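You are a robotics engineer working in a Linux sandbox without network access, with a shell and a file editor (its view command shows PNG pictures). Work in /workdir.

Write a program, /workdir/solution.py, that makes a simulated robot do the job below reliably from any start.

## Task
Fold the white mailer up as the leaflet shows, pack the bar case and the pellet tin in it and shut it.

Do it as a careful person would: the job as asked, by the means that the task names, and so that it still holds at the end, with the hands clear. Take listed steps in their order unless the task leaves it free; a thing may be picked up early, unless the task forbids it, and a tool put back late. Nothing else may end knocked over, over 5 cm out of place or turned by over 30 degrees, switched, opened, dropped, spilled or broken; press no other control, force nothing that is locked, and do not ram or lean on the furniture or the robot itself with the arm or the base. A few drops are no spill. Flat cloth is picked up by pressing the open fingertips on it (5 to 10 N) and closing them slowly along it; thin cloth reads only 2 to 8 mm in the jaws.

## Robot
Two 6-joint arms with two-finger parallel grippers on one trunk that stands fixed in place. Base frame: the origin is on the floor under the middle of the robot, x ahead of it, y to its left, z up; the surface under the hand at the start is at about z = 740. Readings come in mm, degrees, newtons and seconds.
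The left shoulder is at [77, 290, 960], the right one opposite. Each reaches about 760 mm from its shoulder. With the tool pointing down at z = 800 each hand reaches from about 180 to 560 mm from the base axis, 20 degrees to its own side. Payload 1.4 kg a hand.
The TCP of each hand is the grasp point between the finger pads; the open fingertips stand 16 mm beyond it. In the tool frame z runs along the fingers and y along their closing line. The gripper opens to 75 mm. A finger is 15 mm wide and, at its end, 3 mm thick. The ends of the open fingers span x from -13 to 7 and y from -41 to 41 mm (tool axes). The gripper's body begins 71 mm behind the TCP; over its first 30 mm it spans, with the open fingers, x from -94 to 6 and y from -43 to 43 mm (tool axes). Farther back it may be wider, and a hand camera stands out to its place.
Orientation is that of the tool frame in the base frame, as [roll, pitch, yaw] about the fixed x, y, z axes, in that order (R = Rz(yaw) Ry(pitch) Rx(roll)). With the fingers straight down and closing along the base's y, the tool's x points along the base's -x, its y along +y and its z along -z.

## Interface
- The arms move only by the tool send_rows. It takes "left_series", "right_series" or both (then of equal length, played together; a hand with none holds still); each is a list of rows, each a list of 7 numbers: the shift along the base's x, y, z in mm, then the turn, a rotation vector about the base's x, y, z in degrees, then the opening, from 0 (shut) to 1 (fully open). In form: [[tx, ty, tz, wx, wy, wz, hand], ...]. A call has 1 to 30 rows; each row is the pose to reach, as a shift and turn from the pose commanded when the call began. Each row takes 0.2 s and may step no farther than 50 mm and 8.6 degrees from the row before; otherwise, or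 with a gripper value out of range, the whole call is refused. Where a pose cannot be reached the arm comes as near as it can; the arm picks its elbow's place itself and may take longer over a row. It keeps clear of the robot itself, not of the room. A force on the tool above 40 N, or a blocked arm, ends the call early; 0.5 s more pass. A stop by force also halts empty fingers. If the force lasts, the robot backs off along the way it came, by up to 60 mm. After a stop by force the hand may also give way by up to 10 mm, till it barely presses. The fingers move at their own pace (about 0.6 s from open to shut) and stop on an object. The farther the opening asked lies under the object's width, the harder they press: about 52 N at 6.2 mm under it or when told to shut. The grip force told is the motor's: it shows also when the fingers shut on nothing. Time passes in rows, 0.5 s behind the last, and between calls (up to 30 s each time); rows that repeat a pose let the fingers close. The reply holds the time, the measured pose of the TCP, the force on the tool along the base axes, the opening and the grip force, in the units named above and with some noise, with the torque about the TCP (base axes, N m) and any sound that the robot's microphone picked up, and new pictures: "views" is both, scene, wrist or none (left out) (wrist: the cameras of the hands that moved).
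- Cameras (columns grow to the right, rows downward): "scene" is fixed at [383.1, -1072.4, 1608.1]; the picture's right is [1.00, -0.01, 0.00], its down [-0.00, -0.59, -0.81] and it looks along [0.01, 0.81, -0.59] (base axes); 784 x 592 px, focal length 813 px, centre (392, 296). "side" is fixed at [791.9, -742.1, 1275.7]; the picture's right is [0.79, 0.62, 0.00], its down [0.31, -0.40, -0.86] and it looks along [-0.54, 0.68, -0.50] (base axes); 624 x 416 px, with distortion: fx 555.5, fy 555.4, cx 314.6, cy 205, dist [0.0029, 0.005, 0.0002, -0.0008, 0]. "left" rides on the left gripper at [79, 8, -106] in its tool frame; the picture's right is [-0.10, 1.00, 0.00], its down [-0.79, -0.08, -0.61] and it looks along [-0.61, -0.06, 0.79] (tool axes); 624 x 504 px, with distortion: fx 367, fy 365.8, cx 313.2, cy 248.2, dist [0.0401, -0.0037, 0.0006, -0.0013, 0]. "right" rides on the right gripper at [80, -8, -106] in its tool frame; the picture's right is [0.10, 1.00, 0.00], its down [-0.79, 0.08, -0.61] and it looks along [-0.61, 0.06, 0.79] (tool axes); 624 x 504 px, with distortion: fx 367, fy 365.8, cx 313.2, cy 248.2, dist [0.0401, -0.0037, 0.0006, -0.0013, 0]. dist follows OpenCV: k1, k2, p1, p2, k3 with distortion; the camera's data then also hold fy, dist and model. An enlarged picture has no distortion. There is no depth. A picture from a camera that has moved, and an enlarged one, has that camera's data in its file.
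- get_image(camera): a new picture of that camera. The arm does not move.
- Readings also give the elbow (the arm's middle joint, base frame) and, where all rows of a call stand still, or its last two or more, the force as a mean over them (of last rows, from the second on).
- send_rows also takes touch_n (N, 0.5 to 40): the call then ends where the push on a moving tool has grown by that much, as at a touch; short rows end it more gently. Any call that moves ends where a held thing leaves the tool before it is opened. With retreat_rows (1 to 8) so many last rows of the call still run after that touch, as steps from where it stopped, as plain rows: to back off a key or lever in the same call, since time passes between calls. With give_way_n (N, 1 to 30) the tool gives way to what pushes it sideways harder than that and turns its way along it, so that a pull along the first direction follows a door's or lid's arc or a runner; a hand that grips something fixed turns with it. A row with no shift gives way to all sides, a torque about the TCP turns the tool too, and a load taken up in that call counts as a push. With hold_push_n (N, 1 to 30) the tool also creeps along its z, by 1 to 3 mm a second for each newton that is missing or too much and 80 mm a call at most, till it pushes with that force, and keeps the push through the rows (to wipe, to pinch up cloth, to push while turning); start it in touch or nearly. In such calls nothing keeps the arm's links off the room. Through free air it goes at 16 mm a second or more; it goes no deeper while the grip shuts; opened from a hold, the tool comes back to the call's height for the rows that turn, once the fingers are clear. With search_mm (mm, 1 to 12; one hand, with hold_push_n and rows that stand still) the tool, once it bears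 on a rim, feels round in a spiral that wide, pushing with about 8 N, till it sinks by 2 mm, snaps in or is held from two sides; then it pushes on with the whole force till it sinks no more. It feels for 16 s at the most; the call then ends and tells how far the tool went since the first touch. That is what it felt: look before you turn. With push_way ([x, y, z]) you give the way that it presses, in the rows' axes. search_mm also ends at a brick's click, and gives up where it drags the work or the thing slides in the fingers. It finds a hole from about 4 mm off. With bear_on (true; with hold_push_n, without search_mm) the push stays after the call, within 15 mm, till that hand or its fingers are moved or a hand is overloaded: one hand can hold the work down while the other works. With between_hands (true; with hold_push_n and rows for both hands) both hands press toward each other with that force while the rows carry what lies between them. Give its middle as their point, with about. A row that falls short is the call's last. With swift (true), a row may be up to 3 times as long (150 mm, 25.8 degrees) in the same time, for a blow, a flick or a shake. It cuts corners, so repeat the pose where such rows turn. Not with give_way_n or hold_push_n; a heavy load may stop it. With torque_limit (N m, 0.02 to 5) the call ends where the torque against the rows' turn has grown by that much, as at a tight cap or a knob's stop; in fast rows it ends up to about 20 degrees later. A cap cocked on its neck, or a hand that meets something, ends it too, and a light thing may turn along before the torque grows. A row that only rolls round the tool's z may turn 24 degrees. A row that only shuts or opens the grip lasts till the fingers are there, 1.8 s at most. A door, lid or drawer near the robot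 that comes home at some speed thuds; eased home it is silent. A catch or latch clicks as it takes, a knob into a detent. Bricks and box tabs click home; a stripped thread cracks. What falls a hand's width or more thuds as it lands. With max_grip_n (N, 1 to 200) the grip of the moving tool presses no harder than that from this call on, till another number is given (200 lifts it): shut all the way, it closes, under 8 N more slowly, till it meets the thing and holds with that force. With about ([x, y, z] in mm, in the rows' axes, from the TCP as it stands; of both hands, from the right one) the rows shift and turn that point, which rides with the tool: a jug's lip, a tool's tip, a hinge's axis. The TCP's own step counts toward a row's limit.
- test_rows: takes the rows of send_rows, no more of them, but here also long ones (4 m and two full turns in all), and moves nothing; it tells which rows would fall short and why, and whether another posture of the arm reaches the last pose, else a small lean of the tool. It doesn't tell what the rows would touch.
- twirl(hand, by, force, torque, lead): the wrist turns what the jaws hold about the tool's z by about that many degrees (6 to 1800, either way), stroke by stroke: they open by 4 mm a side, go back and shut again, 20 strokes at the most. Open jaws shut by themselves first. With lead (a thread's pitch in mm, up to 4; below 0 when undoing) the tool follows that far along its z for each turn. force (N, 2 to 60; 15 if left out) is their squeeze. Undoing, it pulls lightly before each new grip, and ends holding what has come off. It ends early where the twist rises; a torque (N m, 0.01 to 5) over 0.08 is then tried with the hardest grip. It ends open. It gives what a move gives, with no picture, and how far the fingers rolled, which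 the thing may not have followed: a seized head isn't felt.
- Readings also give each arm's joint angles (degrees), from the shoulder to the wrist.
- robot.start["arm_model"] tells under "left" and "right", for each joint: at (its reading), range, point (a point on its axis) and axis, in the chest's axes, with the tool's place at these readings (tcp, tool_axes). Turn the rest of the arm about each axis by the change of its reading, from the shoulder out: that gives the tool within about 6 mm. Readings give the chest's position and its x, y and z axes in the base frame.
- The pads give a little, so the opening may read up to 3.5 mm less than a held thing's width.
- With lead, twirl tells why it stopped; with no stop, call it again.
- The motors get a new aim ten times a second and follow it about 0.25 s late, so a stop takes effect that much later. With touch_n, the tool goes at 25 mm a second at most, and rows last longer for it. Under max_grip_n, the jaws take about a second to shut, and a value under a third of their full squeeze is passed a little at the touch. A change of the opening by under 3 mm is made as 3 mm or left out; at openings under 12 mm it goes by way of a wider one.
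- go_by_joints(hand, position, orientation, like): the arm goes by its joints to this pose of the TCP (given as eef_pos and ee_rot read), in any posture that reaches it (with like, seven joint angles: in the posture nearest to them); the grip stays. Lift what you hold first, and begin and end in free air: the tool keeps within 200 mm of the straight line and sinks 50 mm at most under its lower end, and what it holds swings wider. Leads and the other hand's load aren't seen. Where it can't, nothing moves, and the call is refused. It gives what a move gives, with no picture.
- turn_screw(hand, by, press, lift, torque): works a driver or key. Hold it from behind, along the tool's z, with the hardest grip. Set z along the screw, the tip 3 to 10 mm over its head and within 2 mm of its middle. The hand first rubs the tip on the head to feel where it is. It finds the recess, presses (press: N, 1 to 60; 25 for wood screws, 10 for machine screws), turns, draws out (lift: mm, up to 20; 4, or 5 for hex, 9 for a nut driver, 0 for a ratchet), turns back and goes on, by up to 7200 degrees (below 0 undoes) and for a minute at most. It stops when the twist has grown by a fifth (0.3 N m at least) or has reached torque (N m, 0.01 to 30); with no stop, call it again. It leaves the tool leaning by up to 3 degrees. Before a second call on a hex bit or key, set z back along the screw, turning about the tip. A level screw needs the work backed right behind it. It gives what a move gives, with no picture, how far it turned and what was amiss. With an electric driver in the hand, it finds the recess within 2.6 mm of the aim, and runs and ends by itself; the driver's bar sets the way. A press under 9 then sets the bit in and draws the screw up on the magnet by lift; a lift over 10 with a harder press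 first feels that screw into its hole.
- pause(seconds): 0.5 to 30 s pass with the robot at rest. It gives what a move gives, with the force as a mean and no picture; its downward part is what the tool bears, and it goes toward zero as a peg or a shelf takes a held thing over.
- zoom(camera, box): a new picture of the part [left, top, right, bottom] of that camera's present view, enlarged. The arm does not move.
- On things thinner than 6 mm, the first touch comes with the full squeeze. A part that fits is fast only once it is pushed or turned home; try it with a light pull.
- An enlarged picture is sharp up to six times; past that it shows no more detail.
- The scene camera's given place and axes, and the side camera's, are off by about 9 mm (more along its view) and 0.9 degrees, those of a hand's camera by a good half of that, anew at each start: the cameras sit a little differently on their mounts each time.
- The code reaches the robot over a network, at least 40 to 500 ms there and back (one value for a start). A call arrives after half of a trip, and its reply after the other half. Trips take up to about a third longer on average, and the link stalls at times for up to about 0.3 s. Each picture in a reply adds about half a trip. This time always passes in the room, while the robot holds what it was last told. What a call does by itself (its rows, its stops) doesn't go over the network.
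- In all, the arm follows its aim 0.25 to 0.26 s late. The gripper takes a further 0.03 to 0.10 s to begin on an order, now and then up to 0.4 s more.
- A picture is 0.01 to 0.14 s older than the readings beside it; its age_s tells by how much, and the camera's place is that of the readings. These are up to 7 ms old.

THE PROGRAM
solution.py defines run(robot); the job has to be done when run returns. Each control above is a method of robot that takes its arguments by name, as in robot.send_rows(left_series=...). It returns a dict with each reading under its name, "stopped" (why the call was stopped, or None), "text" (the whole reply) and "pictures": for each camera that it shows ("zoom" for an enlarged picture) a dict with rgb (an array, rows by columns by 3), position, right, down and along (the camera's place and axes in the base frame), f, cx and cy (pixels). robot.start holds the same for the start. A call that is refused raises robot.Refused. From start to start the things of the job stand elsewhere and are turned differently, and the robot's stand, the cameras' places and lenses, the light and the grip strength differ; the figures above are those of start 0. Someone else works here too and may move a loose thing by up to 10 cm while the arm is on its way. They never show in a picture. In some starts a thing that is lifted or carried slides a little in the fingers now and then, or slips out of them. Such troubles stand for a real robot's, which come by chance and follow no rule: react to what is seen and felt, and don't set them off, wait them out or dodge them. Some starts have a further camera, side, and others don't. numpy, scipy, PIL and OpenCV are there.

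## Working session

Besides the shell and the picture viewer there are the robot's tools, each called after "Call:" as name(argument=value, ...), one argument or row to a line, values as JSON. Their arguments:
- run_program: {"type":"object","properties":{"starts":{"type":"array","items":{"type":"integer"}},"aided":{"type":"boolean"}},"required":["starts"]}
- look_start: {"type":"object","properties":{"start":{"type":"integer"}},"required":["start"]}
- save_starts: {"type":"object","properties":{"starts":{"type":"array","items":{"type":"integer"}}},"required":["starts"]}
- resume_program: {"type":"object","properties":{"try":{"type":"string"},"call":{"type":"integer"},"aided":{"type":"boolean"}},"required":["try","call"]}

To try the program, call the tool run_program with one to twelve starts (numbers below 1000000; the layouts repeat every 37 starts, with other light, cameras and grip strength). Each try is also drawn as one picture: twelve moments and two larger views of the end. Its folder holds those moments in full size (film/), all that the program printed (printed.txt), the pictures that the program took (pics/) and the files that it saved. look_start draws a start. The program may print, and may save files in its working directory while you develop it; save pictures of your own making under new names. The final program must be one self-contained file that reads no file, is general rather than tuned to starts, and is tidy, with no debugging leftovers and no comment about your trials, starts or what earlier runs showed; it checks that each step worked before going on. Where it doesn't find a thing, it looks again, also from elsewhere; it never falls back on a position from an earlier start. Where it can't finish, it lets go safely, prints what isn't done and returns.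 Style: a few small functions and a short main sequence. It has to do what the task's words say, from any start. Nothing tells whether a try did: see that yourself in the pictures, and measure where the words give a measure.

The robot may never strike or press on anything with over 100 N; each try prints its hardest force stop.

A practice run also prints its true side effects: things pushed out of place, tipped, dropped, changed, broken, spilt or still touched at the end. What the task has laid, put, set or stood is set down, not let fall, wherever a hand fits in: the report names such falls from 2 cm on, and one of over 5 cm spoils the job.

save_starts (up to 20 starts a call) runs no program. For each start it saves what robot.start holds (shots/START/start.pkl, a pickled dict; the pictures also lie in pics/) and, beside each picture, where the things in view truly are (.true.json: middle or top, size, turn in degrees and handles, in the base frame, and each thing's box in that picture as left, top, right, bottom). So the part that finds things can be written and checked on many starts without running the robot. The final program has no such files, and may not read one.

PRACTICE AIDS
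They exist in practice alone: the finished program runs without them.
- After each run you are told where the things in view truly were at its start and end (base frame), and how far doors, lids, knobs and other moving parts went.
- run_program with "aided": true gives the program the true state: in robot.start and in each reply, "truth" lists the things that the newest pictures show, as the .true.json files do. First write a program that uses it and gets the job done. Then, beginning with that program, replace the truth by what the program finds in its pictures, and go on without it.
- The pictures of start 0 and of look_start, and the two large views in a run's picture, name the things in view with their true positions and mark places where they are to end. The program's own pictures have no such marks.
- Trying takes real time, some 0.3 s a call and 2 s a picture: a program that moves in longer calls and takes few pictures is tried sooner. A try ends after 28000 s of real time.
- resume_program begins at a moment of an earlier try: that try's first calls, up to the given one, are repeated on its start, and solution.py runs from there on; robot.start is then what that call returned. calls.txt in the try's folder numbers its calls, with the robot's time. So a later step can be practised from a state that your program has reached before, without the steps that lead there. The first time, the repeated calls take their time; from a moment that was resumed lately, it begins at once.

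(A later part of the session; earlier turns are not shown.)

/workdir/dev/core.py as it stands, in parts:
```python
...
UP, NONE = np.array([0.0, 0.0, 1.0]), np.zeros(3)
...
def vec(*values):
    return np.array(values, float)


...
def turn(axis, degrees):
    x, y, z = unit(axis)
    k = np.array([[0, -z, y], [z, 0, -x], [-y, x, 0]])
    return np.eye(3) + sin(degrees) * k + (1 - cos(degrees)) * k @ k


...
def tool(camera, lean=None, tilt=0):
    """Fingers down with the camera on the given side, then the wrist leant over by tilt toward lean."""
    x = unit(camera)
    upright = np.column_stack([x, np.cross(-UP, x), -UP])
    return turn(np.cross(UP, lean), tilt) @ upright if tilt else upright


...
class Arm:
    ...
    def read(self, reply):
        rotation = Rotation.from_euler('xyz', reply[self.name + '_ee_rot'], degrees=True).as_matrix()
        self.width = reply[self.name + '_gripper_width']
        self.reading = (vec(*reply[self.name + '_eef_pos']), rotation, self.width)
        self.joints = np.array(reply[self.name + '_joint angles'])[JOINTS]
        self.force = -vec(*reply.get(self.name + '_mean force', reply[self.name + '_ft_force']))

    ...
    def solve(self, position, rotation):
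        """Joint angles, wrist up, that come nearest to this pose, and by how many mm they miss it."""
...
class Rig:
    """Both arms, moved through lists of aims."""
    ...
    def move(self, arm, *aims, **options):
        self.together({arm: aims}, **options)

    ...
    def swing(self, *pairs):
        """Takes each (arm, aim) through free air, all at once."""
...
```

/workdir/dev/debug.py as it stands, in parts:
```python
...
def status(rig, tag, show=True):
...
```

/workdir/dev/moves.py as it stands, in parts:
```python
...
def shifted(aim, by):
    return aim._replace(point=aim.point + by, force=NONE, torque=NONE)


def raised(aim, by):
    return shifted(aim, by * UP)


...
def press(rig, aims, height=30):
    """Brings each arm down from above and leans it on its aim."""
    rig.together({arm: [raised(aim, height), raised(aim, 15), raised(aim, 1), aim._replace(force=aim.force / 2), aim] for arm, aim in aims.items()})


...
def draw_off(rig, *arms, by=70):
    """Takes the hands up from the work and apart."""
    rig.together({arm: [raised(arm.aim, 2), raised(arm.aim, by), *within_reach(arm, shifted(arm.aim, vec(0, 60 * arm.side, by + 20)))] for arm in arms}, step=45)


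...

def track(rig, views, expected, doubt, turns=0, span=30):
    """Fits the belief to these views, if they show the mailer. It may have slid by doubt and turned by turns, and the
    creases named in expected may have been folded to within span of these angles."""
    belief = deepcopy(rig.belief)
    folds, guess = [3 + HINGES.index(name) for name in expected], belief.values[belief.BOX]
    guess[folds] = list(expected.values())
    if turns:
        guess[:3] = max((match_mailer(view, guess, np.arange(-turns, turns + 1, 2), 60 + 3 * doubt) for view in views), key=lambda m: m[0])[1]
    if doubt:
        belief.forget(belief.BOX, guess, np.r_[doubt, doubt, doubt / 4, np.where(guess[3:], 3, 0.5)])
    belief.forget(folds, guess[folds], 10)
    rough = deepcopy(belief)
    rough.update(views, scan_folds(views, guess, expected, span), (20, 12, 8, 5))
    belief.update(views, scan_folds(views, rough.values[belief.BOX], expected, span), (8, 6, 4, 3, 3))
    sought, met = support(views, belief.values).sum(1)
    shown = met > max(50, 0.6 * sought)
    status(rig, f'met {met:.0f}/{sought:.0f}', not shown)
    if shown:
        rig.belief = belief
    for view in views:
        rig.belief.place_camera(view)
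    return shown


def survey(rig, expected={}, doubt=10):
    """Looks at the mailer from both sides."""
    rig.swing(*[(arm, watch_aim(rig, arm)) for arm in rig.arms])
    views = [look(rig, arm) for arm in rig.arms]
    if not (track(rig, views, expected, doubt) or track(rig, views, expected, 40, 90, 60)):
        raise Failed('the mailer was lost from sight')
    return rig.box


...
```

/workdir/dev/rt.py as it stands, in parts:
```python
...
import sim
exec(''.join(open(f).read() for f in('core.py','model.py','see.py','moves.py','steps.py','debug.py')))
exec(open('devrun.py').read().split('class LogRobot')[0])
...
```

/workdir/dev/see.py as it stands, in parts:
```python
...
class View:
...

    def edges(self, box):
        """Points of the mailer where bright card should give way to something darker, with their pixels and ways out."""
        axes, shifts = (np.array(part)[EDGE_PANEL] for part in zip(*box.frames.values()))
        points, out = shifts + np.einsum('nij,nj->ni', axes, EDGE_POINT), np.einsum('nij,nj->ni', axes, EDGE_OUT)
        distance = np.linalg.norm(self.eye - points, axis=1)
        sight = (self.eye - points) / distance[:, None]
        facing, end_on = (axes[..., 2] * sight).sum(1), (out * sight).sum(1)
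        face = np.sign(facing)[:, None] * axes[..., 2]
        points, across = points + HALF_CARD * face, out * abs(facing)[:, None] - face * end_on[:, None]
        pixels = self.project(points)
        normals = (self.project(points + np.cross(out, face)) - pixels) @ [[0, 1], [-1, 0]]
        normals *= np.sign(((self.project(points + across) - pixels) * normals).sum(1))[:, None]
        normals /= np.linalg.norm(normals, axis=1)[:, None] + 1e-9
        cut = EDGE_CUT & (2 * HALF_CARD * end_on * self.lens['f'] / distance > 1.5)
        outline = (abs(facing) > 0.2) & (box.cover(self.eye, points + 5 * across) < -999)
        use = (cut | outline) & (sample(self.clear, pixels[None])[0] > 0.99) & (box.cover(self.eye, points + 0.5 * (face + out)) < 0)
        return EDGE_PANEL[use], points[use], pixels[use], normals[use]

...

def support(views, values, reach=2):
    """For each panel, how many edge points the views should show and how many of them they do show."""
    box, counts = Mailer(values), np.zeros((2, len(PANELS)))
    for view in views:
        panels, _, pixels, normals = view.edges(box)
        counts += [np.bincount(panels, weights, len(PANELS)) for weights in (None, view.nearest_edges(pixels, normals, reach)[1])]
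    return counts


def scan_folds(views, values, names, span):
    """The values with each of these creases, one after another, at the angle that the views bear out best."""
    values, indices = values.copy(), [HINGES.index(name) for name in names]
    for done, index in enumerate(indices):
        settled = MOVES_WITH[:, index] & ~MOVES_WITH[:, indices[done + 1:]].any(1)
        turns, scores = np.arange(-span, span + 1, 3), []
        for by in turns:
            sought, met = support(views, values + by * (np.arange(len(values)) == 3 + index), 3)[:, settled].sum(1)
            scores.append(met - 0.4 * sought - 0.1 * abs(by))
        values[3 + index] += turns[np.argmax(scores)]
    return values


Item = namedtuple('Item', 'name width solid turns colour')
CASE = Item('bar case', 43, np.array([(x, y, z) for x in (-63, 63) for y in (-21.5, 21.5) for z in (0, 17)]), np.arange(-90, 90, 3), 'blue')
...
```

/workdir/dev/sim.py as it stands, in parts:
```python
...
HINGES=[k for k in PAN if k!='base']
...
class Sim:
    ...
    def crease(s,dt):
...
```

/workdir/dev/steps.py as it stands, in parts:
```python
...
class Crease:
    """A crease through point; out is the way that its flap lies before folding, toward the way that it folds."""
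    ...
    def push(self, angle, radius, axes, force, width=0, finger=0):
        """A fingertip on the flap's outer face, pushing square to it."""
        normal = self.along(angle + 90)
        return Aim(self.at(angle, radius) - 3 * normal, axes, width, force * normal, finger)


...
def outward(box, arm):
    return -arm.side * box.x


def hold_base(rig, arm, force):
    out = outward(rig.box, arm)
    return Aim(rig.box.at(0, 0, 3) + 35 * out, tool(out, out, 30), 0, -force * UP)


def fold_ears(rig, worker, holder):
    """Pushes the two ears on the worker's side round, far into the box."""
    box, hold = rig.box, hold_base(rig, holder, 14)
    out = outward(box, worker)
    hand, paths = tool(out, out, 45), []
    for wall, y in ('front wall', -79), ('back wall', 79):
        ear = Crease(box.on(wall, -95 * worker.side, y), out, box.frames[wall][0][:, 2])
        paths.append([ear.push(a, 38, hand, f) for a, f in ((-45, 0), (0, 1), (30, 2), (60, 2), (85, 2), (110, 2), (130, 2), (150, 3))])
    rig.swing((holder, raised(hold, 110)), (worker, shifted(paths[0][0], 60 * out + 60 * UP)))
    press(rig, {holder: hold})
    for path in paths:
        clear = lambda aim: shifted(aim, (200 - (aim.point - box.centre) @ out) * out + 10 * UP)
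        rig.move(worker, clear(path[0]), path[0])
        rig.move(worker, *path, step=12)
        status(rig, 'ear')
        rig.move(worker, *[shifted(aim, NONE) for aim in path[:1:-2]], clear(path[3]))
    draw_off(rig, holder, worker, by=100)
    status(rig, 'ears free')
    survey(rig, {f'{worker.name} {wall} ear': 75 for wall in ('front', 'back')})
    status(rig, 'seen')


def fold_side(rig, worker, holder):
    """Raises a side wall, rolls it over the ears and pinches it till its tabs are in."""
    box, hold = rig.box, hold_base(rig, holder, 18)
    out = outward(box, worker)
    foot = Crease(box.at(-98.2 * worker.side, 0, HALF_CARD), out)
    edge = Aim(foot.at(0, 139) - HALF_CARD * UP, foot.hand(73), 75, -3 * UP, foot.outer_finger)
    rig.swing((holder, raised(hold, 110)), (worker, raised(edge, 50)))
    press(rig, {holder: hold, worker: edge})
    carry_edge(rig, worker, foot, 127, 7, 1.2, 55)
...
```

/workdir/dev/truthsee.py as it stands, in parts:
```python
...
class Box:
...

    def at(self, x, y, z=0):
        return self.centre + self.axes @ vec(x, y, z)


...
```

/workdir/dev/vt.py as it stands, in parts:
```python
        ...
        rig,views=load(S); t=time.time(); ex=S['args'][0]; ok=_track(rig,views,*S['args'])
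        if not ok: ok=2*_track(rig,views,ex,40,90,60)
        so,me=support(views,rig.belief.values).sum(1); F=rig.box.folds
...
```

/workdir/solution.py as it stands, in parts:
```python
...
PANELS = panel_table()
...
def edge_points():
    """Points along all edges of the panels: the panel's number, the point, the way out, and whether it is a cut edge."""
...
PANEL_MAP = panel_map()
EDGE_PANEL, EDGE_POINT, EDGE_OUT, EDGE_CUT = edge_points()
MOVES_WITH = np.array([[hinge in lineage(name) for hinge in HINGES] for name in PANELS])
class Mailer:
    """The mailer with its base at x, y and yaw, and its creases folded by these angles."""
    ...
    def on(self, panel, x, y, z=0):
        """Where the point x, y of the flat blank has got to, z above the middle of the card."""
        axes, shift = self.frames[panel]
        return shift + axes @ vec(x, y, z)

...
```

View /tmp/f.png

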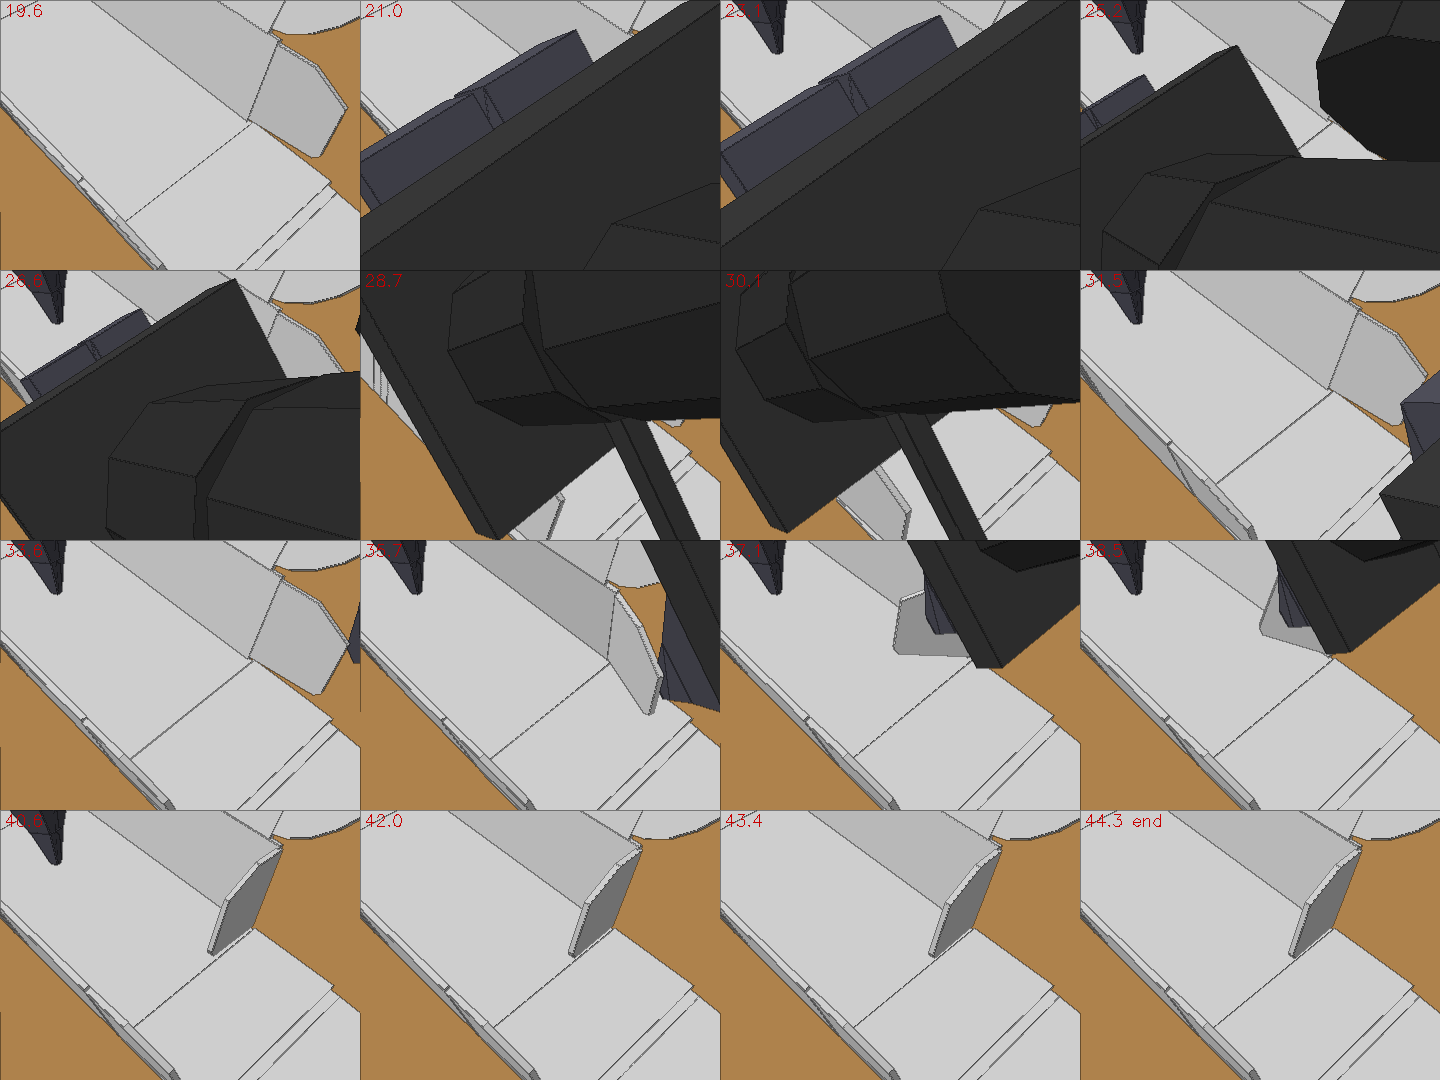

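```bash
cd /workdir/dev; export OMP_NUM_THREADS=1; python3 - <<'EOF'
s=open('model.py').read()
s=s.replace("""    def at(self, x, y, z=0):
        return self.centre""","""    def folded(self, folds):
        return Mailer(np.r_[self.centre[:2], self.yaw, list((self.folds | folds).values())])

    def at(self, x, y, z=0):
        return self.centre""")
open('model.py','w').write(s)
s=open('steps.py').read()
a=s.index("def fold_ears"); b=s.index("def fold_side")
s=s[:a]+'''def ear_path(box, arm, wall):
    """The fingertips' way round an ear's crease. The springy wall gives way to the push, first inward and then outward."""
    out, path = outward(box, arm), []
    for angle, force in (-55, 0), (-5, 2), (25, 2.4), (50, 2.2), (75, 2), (100, 2), (125, 2), (150, 3):
        bent = box.folded({wall: np.interp(angle, (-55, -5, 50, 150), (85, 96, 94, 70))})
        ear = Crease(bent.on(wall, -95 * arm.side, 75 * PANELS[wall][2][1]), out, bent.frames[wall][0][:, 2])
        path.append(ear.push(angle, 38, tool(out, out, 45), force))
    return path


def fold_ears(rig, worker, holder):
    """Pushes the two ears on the worker's side round, far into the box."""
    box, hold = rig.box, hold_base(rig, holder, 12)
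    out, paths = outward(box, worker), [ear_path(box, worker, wall) for wall in ('front wall', 'back wall')]
    clear = lambda aim: shifted(aim, (175 - (aim.point - box.centre) @ out) * out + 10 * UP)
    rig.swing((holder, raised(hold, 110)), (worker, raised(clear(paths[0][0]), 50)))
    press(rig, {holder: hold})
    for path in paths:
        rig.move(worker, clear(path[0]), path[0])
        rig.move(worker, *path, step=12)
        status(rig, 'ear')
        rig.move(worker, *[shifted(aim, NONE) for aim in path[-2:2:-1]], clear(path[3]))
    draw_off(rig, holder, worker, by=100)
    status(rig, 'ears free')
    survey(rig, {f'{worker.name} {wall} ear': 75 for wall in ('front', 'back')})
    status(rig, 'seen')


'''+s[b:]
s=s.replace("tool(out, out, 30), 0, -force * UP)","turn(rig.box.x, 10) @ tool(out, out, 30), 0, -force * UP)")
open('steps.py','w').write(s)
s=open('see.py').read()
a=s.index("def scan_folds"); b=s.index("Item = namedtuple")
s=s[:a]+'''def scan_folds(views, values, expected):
    """The values with each of these creases, one after another, at the angle that the views bear out best."""
    values, indices = values.copy(), [HINGES.index(name) for name in expected]
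    for done, (index, usual) in enumerate(zip(indices, expected.values())):
        settled = MOVES_WITH[:, index] & ~MOVES_WITH[:, indices[done + 1:]].any(1)
        angles, scores = np.arange(min(usual, 30) - 45, 130, 4), []
        for values[3 + index] in angles:
            sought, met = support(views, values, 3, settled).sum(1)
            scores.append(met - 0.4 * sought - 0.05 * abs(values[3 + index] - usual))
        values[3 + index] = angles[np.argmax(scores)]
    return values


'''+s[b:]
s=s.replace("def support(views, values, reach=2):","def support(views, values, reach=2, wanted=None):").replace("        panels, _, pixels, normals = view.edges(box)\n        counts","        panels, _, pixels, normals = view.edges(box, wanted)\n        counts")
s=s.replace("    def edges(self, box):","    def edges(self, box, wanted=None):")
s=s.replace("""        axes, shifts = (np.array(part)[EDGE_PANEL] for part in zip(*box.frames.values()))
        points, out = shifts + np.einsum('nij,nj->ni', axes, EDGE_POINT), np.einsum('nij,nj->ni', axes, EDGE_OUT)
""","""        panels, points, out, cut = (column if wanted is None else column[wanted[EDGES[0]]] for column in EDGES)
        axes, shifts = (np.array(part)[panels] for part in zip(*box.frames.values()))
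        points, out = shifts + np.einsum('nij,nj->ni', axes, points), np.einsum('nij,nj->ni', axes, out)
""").replace("cut = EDGE_CUT & (2","cut = cut & (2").replace("return EDGE_PANEL[use]","return panels[use]")
open('see.py','w').write(s)
s=open('model.py').read()
s=s.replace("EDGE_PANEL, EDGE_POINT, EDGE_OUT, EDGE_CUT = edge_points()","EDGES = edge_points()")
open('model.py','w').write(s)
s=open('moves.py').read()
s=s.replace("turns=0, span=30):","turns=0):").replace("expected, span)","expected)").replace("may have been folded to within span of these angles","may have been folded, most likely to these angles").replace("40, 90, 60)","40, 90)")
open('moves.py','w').write(s)
EOF
sed -i 's/40,90,60/40,90/' vt.py; python3 vt.py 020; python3 rt.py faced ears 'fold_ears(rig,R,L); fold_ears(rig,L,R)' | cut -c1-230;  python3 rt.py ears side 'fold_side(rig,R,L)' '[((-420,-90,130),(0,-90,60))]' | cut -c1-230
```

```text
020_start25 75 1 672/751 388,-35,360 FW79/78 lid15/14 0.8s
020_start25 89 1 569/735 389,-38,360 lid-14/-14 BW75/75 LFE-2/-6 RFE-1/-6 LBE-11/-10 RBE-10/-10 1.0s
ear: box 356,-3,-90 FW75 BW73 lid-15 RBE-10 LBE-10 | at358,-2,-90 FW98 BW73 lid-15 RFE18 RBE-10 LBE-10 | L -37,-0,6 e -2,-0,3 F 2,0,-19 | R 99,-56,18 e 35,-16,-11 F -20,-3,-12
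ear: at362,-2,-88 FW78 BW64 RFE7 RBE151 | L -36,2,6 e -1,2,3 F 1,0,-18 | R 63,55,34 e -0,14,5 F -3,3,-2 right finger-1 2 x right lid wing right rail x right lid wing
ears free: BW73 RBE82 | L -96,1,124 e -1,1,1 F -2,-3,-0 | R 236,26,151 e 1,1,0 F 1,4,1
seen: box 361,-2,-88 FW75 BW73 lid-15 RFE12 RBE82 LBE-10 |
ear: at363,-5,-87 FW101 LFE6 | L -97,-54,17 e -33,-13,-12 F 17,-3,-10 | R 38,-0,6 e 3,-0,3 F -1,0,-19
ear: at366,-4,-89 FW78 BW59 LBE146 | L -60,51,33 e 4,10,5 F 2,4,-2 | R 37,2,6 e 2,2,3 F -1,0,-18 left finger1 2 x left lid wing left rail x left lid wing
ears free: BW73 LBE78 | L -236,29,151 e -1,1,0 F -1,4,1 | R 96,-1,124 e 1,1,1 F 1,-3,-0
seen: box 366,-4,-89 FW75 BW74 lid-16 RFE10 RBE82 LFE11 LBE78 |
pushed: box 366,-4,-89 FW75 BW74 lid-16 RFE10 RBE82 LFE11 LBE78 | at366,-4,-89 FW78 BW73 lid-15 RFE7 RBE81 LFE6 LBE77 | L -35,-1,6 e -0,-1,3 F 1,0,-25 | R 225,-2,-0 e -0,-2,-0 F -8,1,-5
carried: RWT11 | R 148,0,99 e -23,0,-5 F -1,1,2
under: at366,-3,-89 RWT4 RIW-2 | R 225,-1,1 e 22,-1,-11 F -12,-1,-0
up: RWT24 RIW0 | R 98,-1,110 e -7,-1,4 F 0,-3,-0
over: | R 60,-19,55 e 7,-9,-11 F -2,2,1
down: | R 83,-22,23 e 18,-12,-11 F 2,0,-2 w66
closing: | R 101,-18,18 e 7,-8,-7 F -3,2,-1 w25
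pinched:
opened:
side free: | L -96,2,124 e -1,1,1 F -1,-3,-0 | R 156,-10,145 e 1,0,1 F 2,-3,-1 w50
seen: box 366,-3,-89 FW75 BW74 lid-16 RFE83 RBE82 RWT36 RIW44 LFE8 LBE78 LOW3 LWT-3 LIW-3 |
```

```bash
cd /workdir/dev; export OMP_NUM_THREADS=1; python3 - <<'EOF'
from sim import *
exec(''.join(open(f).read() for f in('core.py','model.py','see.py','moves.py','steps.py')))
rig=Rig(Sim()); a=rig.right; out=vec(0,-1,0); print(a.limits.round().tolist())
for p in (290,-135),(335,-64),(430,-135),(390,-64),(290,-200):
    for rot in 0,20:
        q,m=a.solve(vec(*p,765),tool(turn(UP,rot)@-out,out,42)); print(p,rot,q.round(),round(m,1))
EOF
```

```text
[[-148.0, 173.0], [-88.0, 118.0], [2.0, 175.0], [-88.0, 88.0], [2.0, 178.0], [-118.0, 118.0]]
(290, -135) 0 [  5.  34. 147.  -5.  48.  97.] 0.0
(290, -135) 20 [  5.  35. 143.  -3.  48.  77.] 0.0
(335, -64) 0 [ 18.  38. 135. -10.  51. 114.] 0.0
(335, -64) 20 [ 18.  39. 132.  -6.  50.  94.] 0.0
(430, -135) 0 [  3.  48. 109.  20.  48.  94.] 0.0
(430, -135) 20 [  3.  50. 105.  22.  48.  75.] 0.0
(390, -64) 0 [ 16.  44. 121.   2.  50. 111.] 0.0
(390, -64) 20 [ 15.  45. 117.   5.  50.  90.] 0.0
(290, -200) 0 [-11.  36. 141.  12.  49.  76.] 0.0
(290, -200) 20 [-10.  36. 138.  14.  49.  57.] 0.0
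```

```bash
cd /workdir/dev; export OMP_NUM_THREADS=1; python3 - <<'EOF'
s=open('steps.py').read()
a=s.index("def ear_path"); b=s.index("def fold_ears")
s=s[:a]+'''def ear_path(box, arm, wall):
    """The fingertips' way round an ear's crease, low down. The springy wall gives way, first inward and then outward."""
    out, path = outward(box, arm), []
    for angle, force in (-50, 0), (-5, 1.5), (25, 2), (50, 2), (75, 2), (100, 2), (125, 2), (150, 3):
        bent = box.folded({wall: np.interp(angle, (-50, -5, 50, 150), (85, 89, 87, 72))})
        ear = Crease(bent.on(wall, -95 * arm.side, 70 * PANELS[wall][2][1]), out, bent.frames[wall][0][:, 2])
        path.append(ear.push(angle, 39, tool(-out - 0.2 * box.y, out, 40), force))
    return path


'''+s[b:]
s=s.replace("(175 - (aim.point - box.centre) @ out) * out + 10 * UP)","(170 - (aim.point - box.centre) @ out) * out + 5 * UP)")
open('steps.py','w').write(s)
EOF
python3 rt.py faced ears 'fold_ears(rig,R,L); fold_ears(rig,L,R)' | cut -c1-230;  python3 rt.py ears side 'fold_side(rig,R,L)' '[((-420,-90,130),(0,-90,60))]' | cut -c1-230
```

```text
ear: box 356,-3,-90 FW75 BW73 lid-15 RBE-10 LBE-10 | at357,-3,-90 FW67 BW73 lid-15 RFE156 RBE-10 LBE-10 | L -36,-1,6 e -1,-1,3 F 1,-0,-19 | R 64,-43,23 e 1,-5,-1 F -4,-5,0
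ear: FW78 BW66 RFE83 RBE155 | R 65,47,25 e 2,9,2 F -4,4,-3
ears free: BW73 RBE83 | L -96,1,124 e -1,1,1 F -2,-3,-0 | R 232,28,144 e 2,1,-0 F 1,4,0
seen: box 356,-3,-90 FW75 BW73 lid-15 RFE84 RBE83 LBE-10 |
ear: FW68 LFE156 | L -64,-43,22 e -2,-5,-1 F 4,-5,0 | R 35,-2,6 e -0,-2,3 F -1,0,-18
ear: FW78 BW65 LFE83 LBE155 | L -65,46,25 e -3,8,1 F 4,4,-3
ears free: BW73 LBE83 | L -232,28,144 e -2,1,-0 F -1,4,0 | R 96,1,124 e 1,1,1 F 2,-3,-0
seen: box 357,-3,-90 FW75 BW74 lid-16 RFE84 RBE83 LFE83 LBE83 |
pushed: box 357,-3,-90 FW75 BW74 lid-16 RFE84 RBE83 LFE83 LBE83 | at357,-3,-90 FW78 BW73 lid-15 RFE83 RBE83 LFE83 LBE82 | L -35,-1,6 e -0,-1,3 F 1,0,-25 | R 225,-2,-0 e 0,-2,-0 F -9,2,-5
carried: ROW2 RWT5 | R 149,1,99 e -22,1,-5 F -1,1,2
under: at357,-2,-90 ROW0 RWT2 RIW-2 | R 225,-1,0 e 22,-1,-11 F -13,-2,0
up: ROW2 RWT25 RIW0 | R 98,-1,110 e -6,-1,4 F 0,-3,-0
over: | R 61,-19,55 e 8,-9,-10 F -2,2,1
down: | R 84,-22,23 e 19,-12,-11 F 2,0,-2 w66
closing: | R 102,-17,18 e 7,-7,-6 F -3,2,-1 w25 ('hands', (29, 105.2, 'left j5', 'right j5'))
pinched: RFE90 | R 95,-16,19 e -0,-6,-6 F -1,2,-0 w3 ('hands', (27, 107.6, 'left j5', 'right j5'))
opened: RFE86 ('hands', (27, 108.8, 'left j5', 'right j5'))
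side free: RFE83 | L -96,1,124 e -1,1,1 F -2,-3,-0 | R 156,-10,145 e 1,0,1 F 2,-2,-1 w50 ('hands', (27, 109.2, 'left j5', 'right j5'))
seen: box 358,-3,-90 FW75 BW74 lid-16 RFE84 RBE83 ROW10 RWT97 RIW85 LFE84 LBE83 LOW3 LWT-3 LIW-3 |
```

```bash
cd /workdir/dev; wc -l *.py; cat core.py
```

```text
    81 base.py
   221 core.py
    42 debug.py
    69 devrun.py
    36 errfit.py
    57 flat.py
    26 fr.py
    27 kin.py
    11 lay.py
    22 logrobot.py
     8 mk.py
   114 model.py
    10 mont.py
   238 moves.py
    24 rect.py
    21 rt.py
   221 see.py
   226 sim.py
   207 steps.py
     7 t1.py
     8 t2.py
     5 t3.py
    18 t4.py
    12 t5.py
    15 t6.py
    23 tips.py
    16 top.py
    49 truthsee.py
    12 v1.py
    30 v2.py
    27 vt.py
     7 x1.py
    35 x2.py
  1925 total
"""Folds a roll-end mailer from its flat blank, packs the bar case and the pellet tin, and shuts it."""
from collections import namedtuple
from copy import deepcopy

import cv2
import numpy as np
from scipy.spatial.transform import Rotation

TABLE = 740.0
UP, NONE = np.array([0.0, 0.0, 1.0]), np.zeros(3)
COMPLIANCE = np.array([0.8, 0.77, 0.75, 5.2, 6.0, 6.0])  # of the joints, degrees per N m
FRICTION = np.array([0.2, 0.36, 0.35, 0.3, 0.3, 0.25])  # by so many degrees a joint trails its command
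JOINTS = [0, 1, 3, 4, 5, 6]  # the readings list one more joint, which is fixed


class Failed(Exception):
    """A step of the job could not be done."""


# ---------------------------------------------------------------- geometry

def vec(*values):
    return np.array(values, float)


def unit(v):
    return np.asarray(v, float) / np.linalg.norm(v)


def cos(degrees):
    return np.cos(np.radians(degrees))


def sin(degrees):
    return np.sin(np.radians(degrees))


def turn(axis, degrees):
    x, y, z = unit(axis)
    k = np.array([[0, -z, y], [z, 0, -x], [-y, x, 0]])
    return np.eye(3) + sin(degrees) * k + (1 - cos(degrees)) * k @ k


def rotvec(matrix):
    return np.degrees(Rotation.from_matrix(matrix).as_rotvec())


def from_rotvec(degrees):
    return Rotation.from_rotvec(np.radians(degrees)).as_matrix()


def heading(degrees):
    return vec(cos(degrees), sin(degrees), 0)


def tool(camera, lean=None, tilt=0):
    """Fingers down with the camera on the given side, then the wrist leant over by tilt toward lean."""
    x = unit(camera)
    upright = np.column_stack([x, np.cross(-UP, x), -UP])
    return turn(np.cross(UP, lean), tilt) @ upright if tilt else upright


# ---------------------------------------------------------------- arms

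# The end of a finger (+1 or -1 along the tool's y; 0 is midway between them) at point, pushing with force.
Aim = namedtuple('Aim', 'point axes width force finger torque', defaults=(0.0, NONE, 0, NONE))


def fingertip(width, finger):
    return vec(0, finger * (width / 2 + 1), 16)


class Arm:
    def __init__(self, name, start):
        model, chest = start['arm_model'][name], vec(*start['chest position'])
        self.name = name
        self.side = 1 if name == 'left' else -1
        self.zero, self.limits = np.array(model['at'])[JOINTS], np.array(model['range'])[JOINTS]
        self.pivots = np.array(model['point'])[JOINTS] + chest
        self.axes = np.array(model['axis'])[JOINTS]
        self.tcp, self.tool_axes = model['tcp'] + chest, np.array(model['tool_axes']).T
        self.offsets = np.zeros(6)  # true joint angles less their readings
        self.read(start)
        self.command = self.reading
        self.aim, self.wanted, self.travel = Aim(self.tip(), *self.reading[1:]), self.joints, np.zeros(6)

    def read(self, reply):
        rotation = Rotation.from_euler('xyz', reply[self.name + '_ee_rot'], degrees=True).as_matrix()
        self.width = reply[self.name + '_gripper_width']
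        self.reading = (vec(*reply[self.name + '_eef_pos']), rotation, self.width)
        self.joints = np.array(reply[self.name + '_joint angles'])[JOINTS]
        self.force = -vec(*reply.get(self.name + '_mean force', reply[self.name + '_ft_force']))

    def tip(self, finger=0):
        position, rotation, _ = self.forward(self.joints + self.offsets)
        return position + rotation @ fingertip(self.width, finger)

    def forward(self, joints):
        """The TCP, the tool's axes and the Jacobian (mm and radians) at these joint angles."""
        rotation, shift, pivots, axes = np.eye(3), np.zeros(3), [], []
        for pivot, axis, angle in zip(self.pivots, self.axes, joints - self.zero):
            pivots.append(rotation @ pivot + shift)
            axes.append(rotation @ axis)
            rotation = rotation @ turn(axis, angle)
            shift = pivots[-1] - rotation @ pivot
        position = rotation @ self.tcp + shift
        jacobian = np.vstack([np.cross(axes, position - pivots).T, np.transpose(axes)])
        return position, rotation @ self.tool_axes, jacobian

    def solve(self, position, rotation):
        """Joint angles, wrist up, that come nearest to this pose, and by how many mm they miss it."""
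        reach = position - self.pivots[0]
        joints = vec(-self.side * np.degrees(np.arctan2(reach[1], reach[0])), 35, 105, 50, 90, 0)
        scale = vec(1, 1, 1, 200, 200, 200)
        for _ in range(60):
            at, axes, jacobian = self.forward(joints)
            error = np.r_[position - at, np.radians(rotvec(rotation @ axes.T))] * scale
            if np.linalg.norm(error) < 0.02:
                break
            jacobian = jacobian * scale[:, None]
            step = np.degrees(np.linalg.solve(jacobian.T @ jacobian + 4 * np.eye(6), jacobian.T @ error))
            joints = np.clip(joints + step * min(1, 30 / abs(step).max()), *self.limits.T)
        return joints, np.linalg.norm(error)

    def reaches(self, aim):
        """Whether the arm gets to this aim with something to spare, its camera clear of the table and the robot's platform."""
        position = aim.point - aim.axes @ fingertip(aim.width, aim.finger)
        joints, miss = self.solve(position + 12 * unit(position - self.pivots[1]), aim.axes)
        x, _, z = position + aim.axes @ vec(102, 8 * self.side, -108)
        return miss < 0.5 and (abs(joints[:, None] - self.limits) > 5).all() and z > TABLE + 25 and (x > 150 or z > 930)

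    def lead_to(self, aim):
        """Joint angles to command for the next aim: the soft joints must be led past it, for its force and their friction."""
        offset = aim.axes @ fingertip(aim.width, aim.finger)
        joints, miss = self.solve(aim.point - offset, aim.axes)
        if miss > 5:
            raise Failed(f'the {self.name} hand cannot reach {np.round(aim.point)}')
        torque = self.forward(joints)[2].T @ np.r_[aim.force, np.cross(offset, aim.force) + aim.torque] / 1000
        self.aim, self.wanted, self.travel = aim, joints, np.clip(self.travel + (joints - self.wanted) / 0.2, -1, 1)
        return joints - self.offsets + torque * COMPLIANCE + self.travel * FRICTION

    def pose(self, joints):
        return (*self.forward(joints)[:2], self.aim.width)


def pose_gap(a, b):
    return np.linalg.norm(b[0] - a[0]), np.linalg.norm(rotvec(b[1] @ a[1].T)), abs(b[2] - a[2])


def between(a, b, share):
    rotation = from_rotvec(share * rotvec(b[1] @ a[1].T)) @ a[1]
    return a[0] + share * (b[0] - a[0]), rotation, a[2] + share * (b[2] - a[2])


class Rig:
    """Both arms, moved through lists of aims."""

    def __init__(self, robot):
        self.robot = robot
        self.arms = self.left, self.right = Arm('left', robot.start), Arm('right', robot.start)
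        self.belief, self.parked = Belief(), {}

    @property
    def box(self):
        return Mailer(self.belief.values)

    def note(self, reply):
        self.left.read(reply)
        self.right.read(reply)
        return reply

    def play(self, poses, hold=0, **options):
        """Sends each arm its list of poses, one a row."""
        count = max(map(len, poses.values())) + hold
        poses = {arm: rows + rows[-1:] * (count - len(rows)) for arm, rows in poses.items()}
        for first in range(0, count, 30):
            series = {arm.name + '_series': [
                [*map(float, p - arm.command[0]), *map(float, rotvec(r @ arm.command[1].T)), float(w / 75)]
                for p, r, w in rows[first:first + 30]] for arm, rows in poses.items()}
            reply = self.note(self.robot.send_rows(**series, **options))
            for arm, rows in poses.items():
                arm.command = rows[first:first + 30][-1]
                if reply['stopped']:
                    arm.command = (*arm.reading[:2], arm.command[2])
            if reply['stopped']:
                raise Failed('a move was stopped: ' + str(reply['stopped']))

    def together(self, aims, step=30, **options):
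        """Takes each arm along straight lines through its aims, in steps of at most this many mm."""
        rows = {arm: [arm.command] for arm in aims}
        for stage in zip(*aims.values()):
            legs = {arm: (rows[arm][-1], arm.pose(arm.lead_to(aim))) for arm, aim in zip(aims, stage)}
            count = max(1, *(int(np.ceil(np.divide(pose_gap(*leg), (step, 8, 25)).max())) for leg in legs.values()))
            for arm, leg in legs.items():
                rows[arm] += [between(*leg, (i + 1) / count) for i in range(count)]
        self.play({arm: poses[1:] for arm, poses in rows.items()}, **options)

    def move(self, arm, *aims, **options):
        self.together({arm: aims}, **options)

    def swing_rows(self, arm, aim):
        """Rows through free air that turn every joint evenly, so that none meets its limit on the way."""
        first, last = arm.solve(*arm.command[:2])[0], arm.lead_to(aim)
        fine = [arm.pose(first + s * (last - first)) for s in np.linspace(0, 1, 121)]
        floor = min(fine[0][0][2], fine[-1][0][2])
        fine = [(vec(p[0], p[1], max(p[2], floor)), r, w) for p, r, w in fine]
        rows = [arm.command]
        for pose, following in zip(fine, fine[1:]):
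            shift, angle, _ = pose_gap(rows[-1], following)
            if shift > 48 or angle > 8.4:
                rows.append(pose)
        return rows[1:] + fine[-1:]

    def swing(self, *pairs):
        """Takes each (arm, aim) through free air, all at once."""
        self.play({arm: self.swing_rows(arm, aim) for arm, aim in pairs}, hold=1)
        for arm, _ in pairs:
            shift, angle, _ = pose_gap(arm.command, arm.reading)
            if shift > 15 or angle > 5:
                print('short', arm.name, shift, angle)
                arm.command = (*arm.reading[:2], arm.command[2])
```

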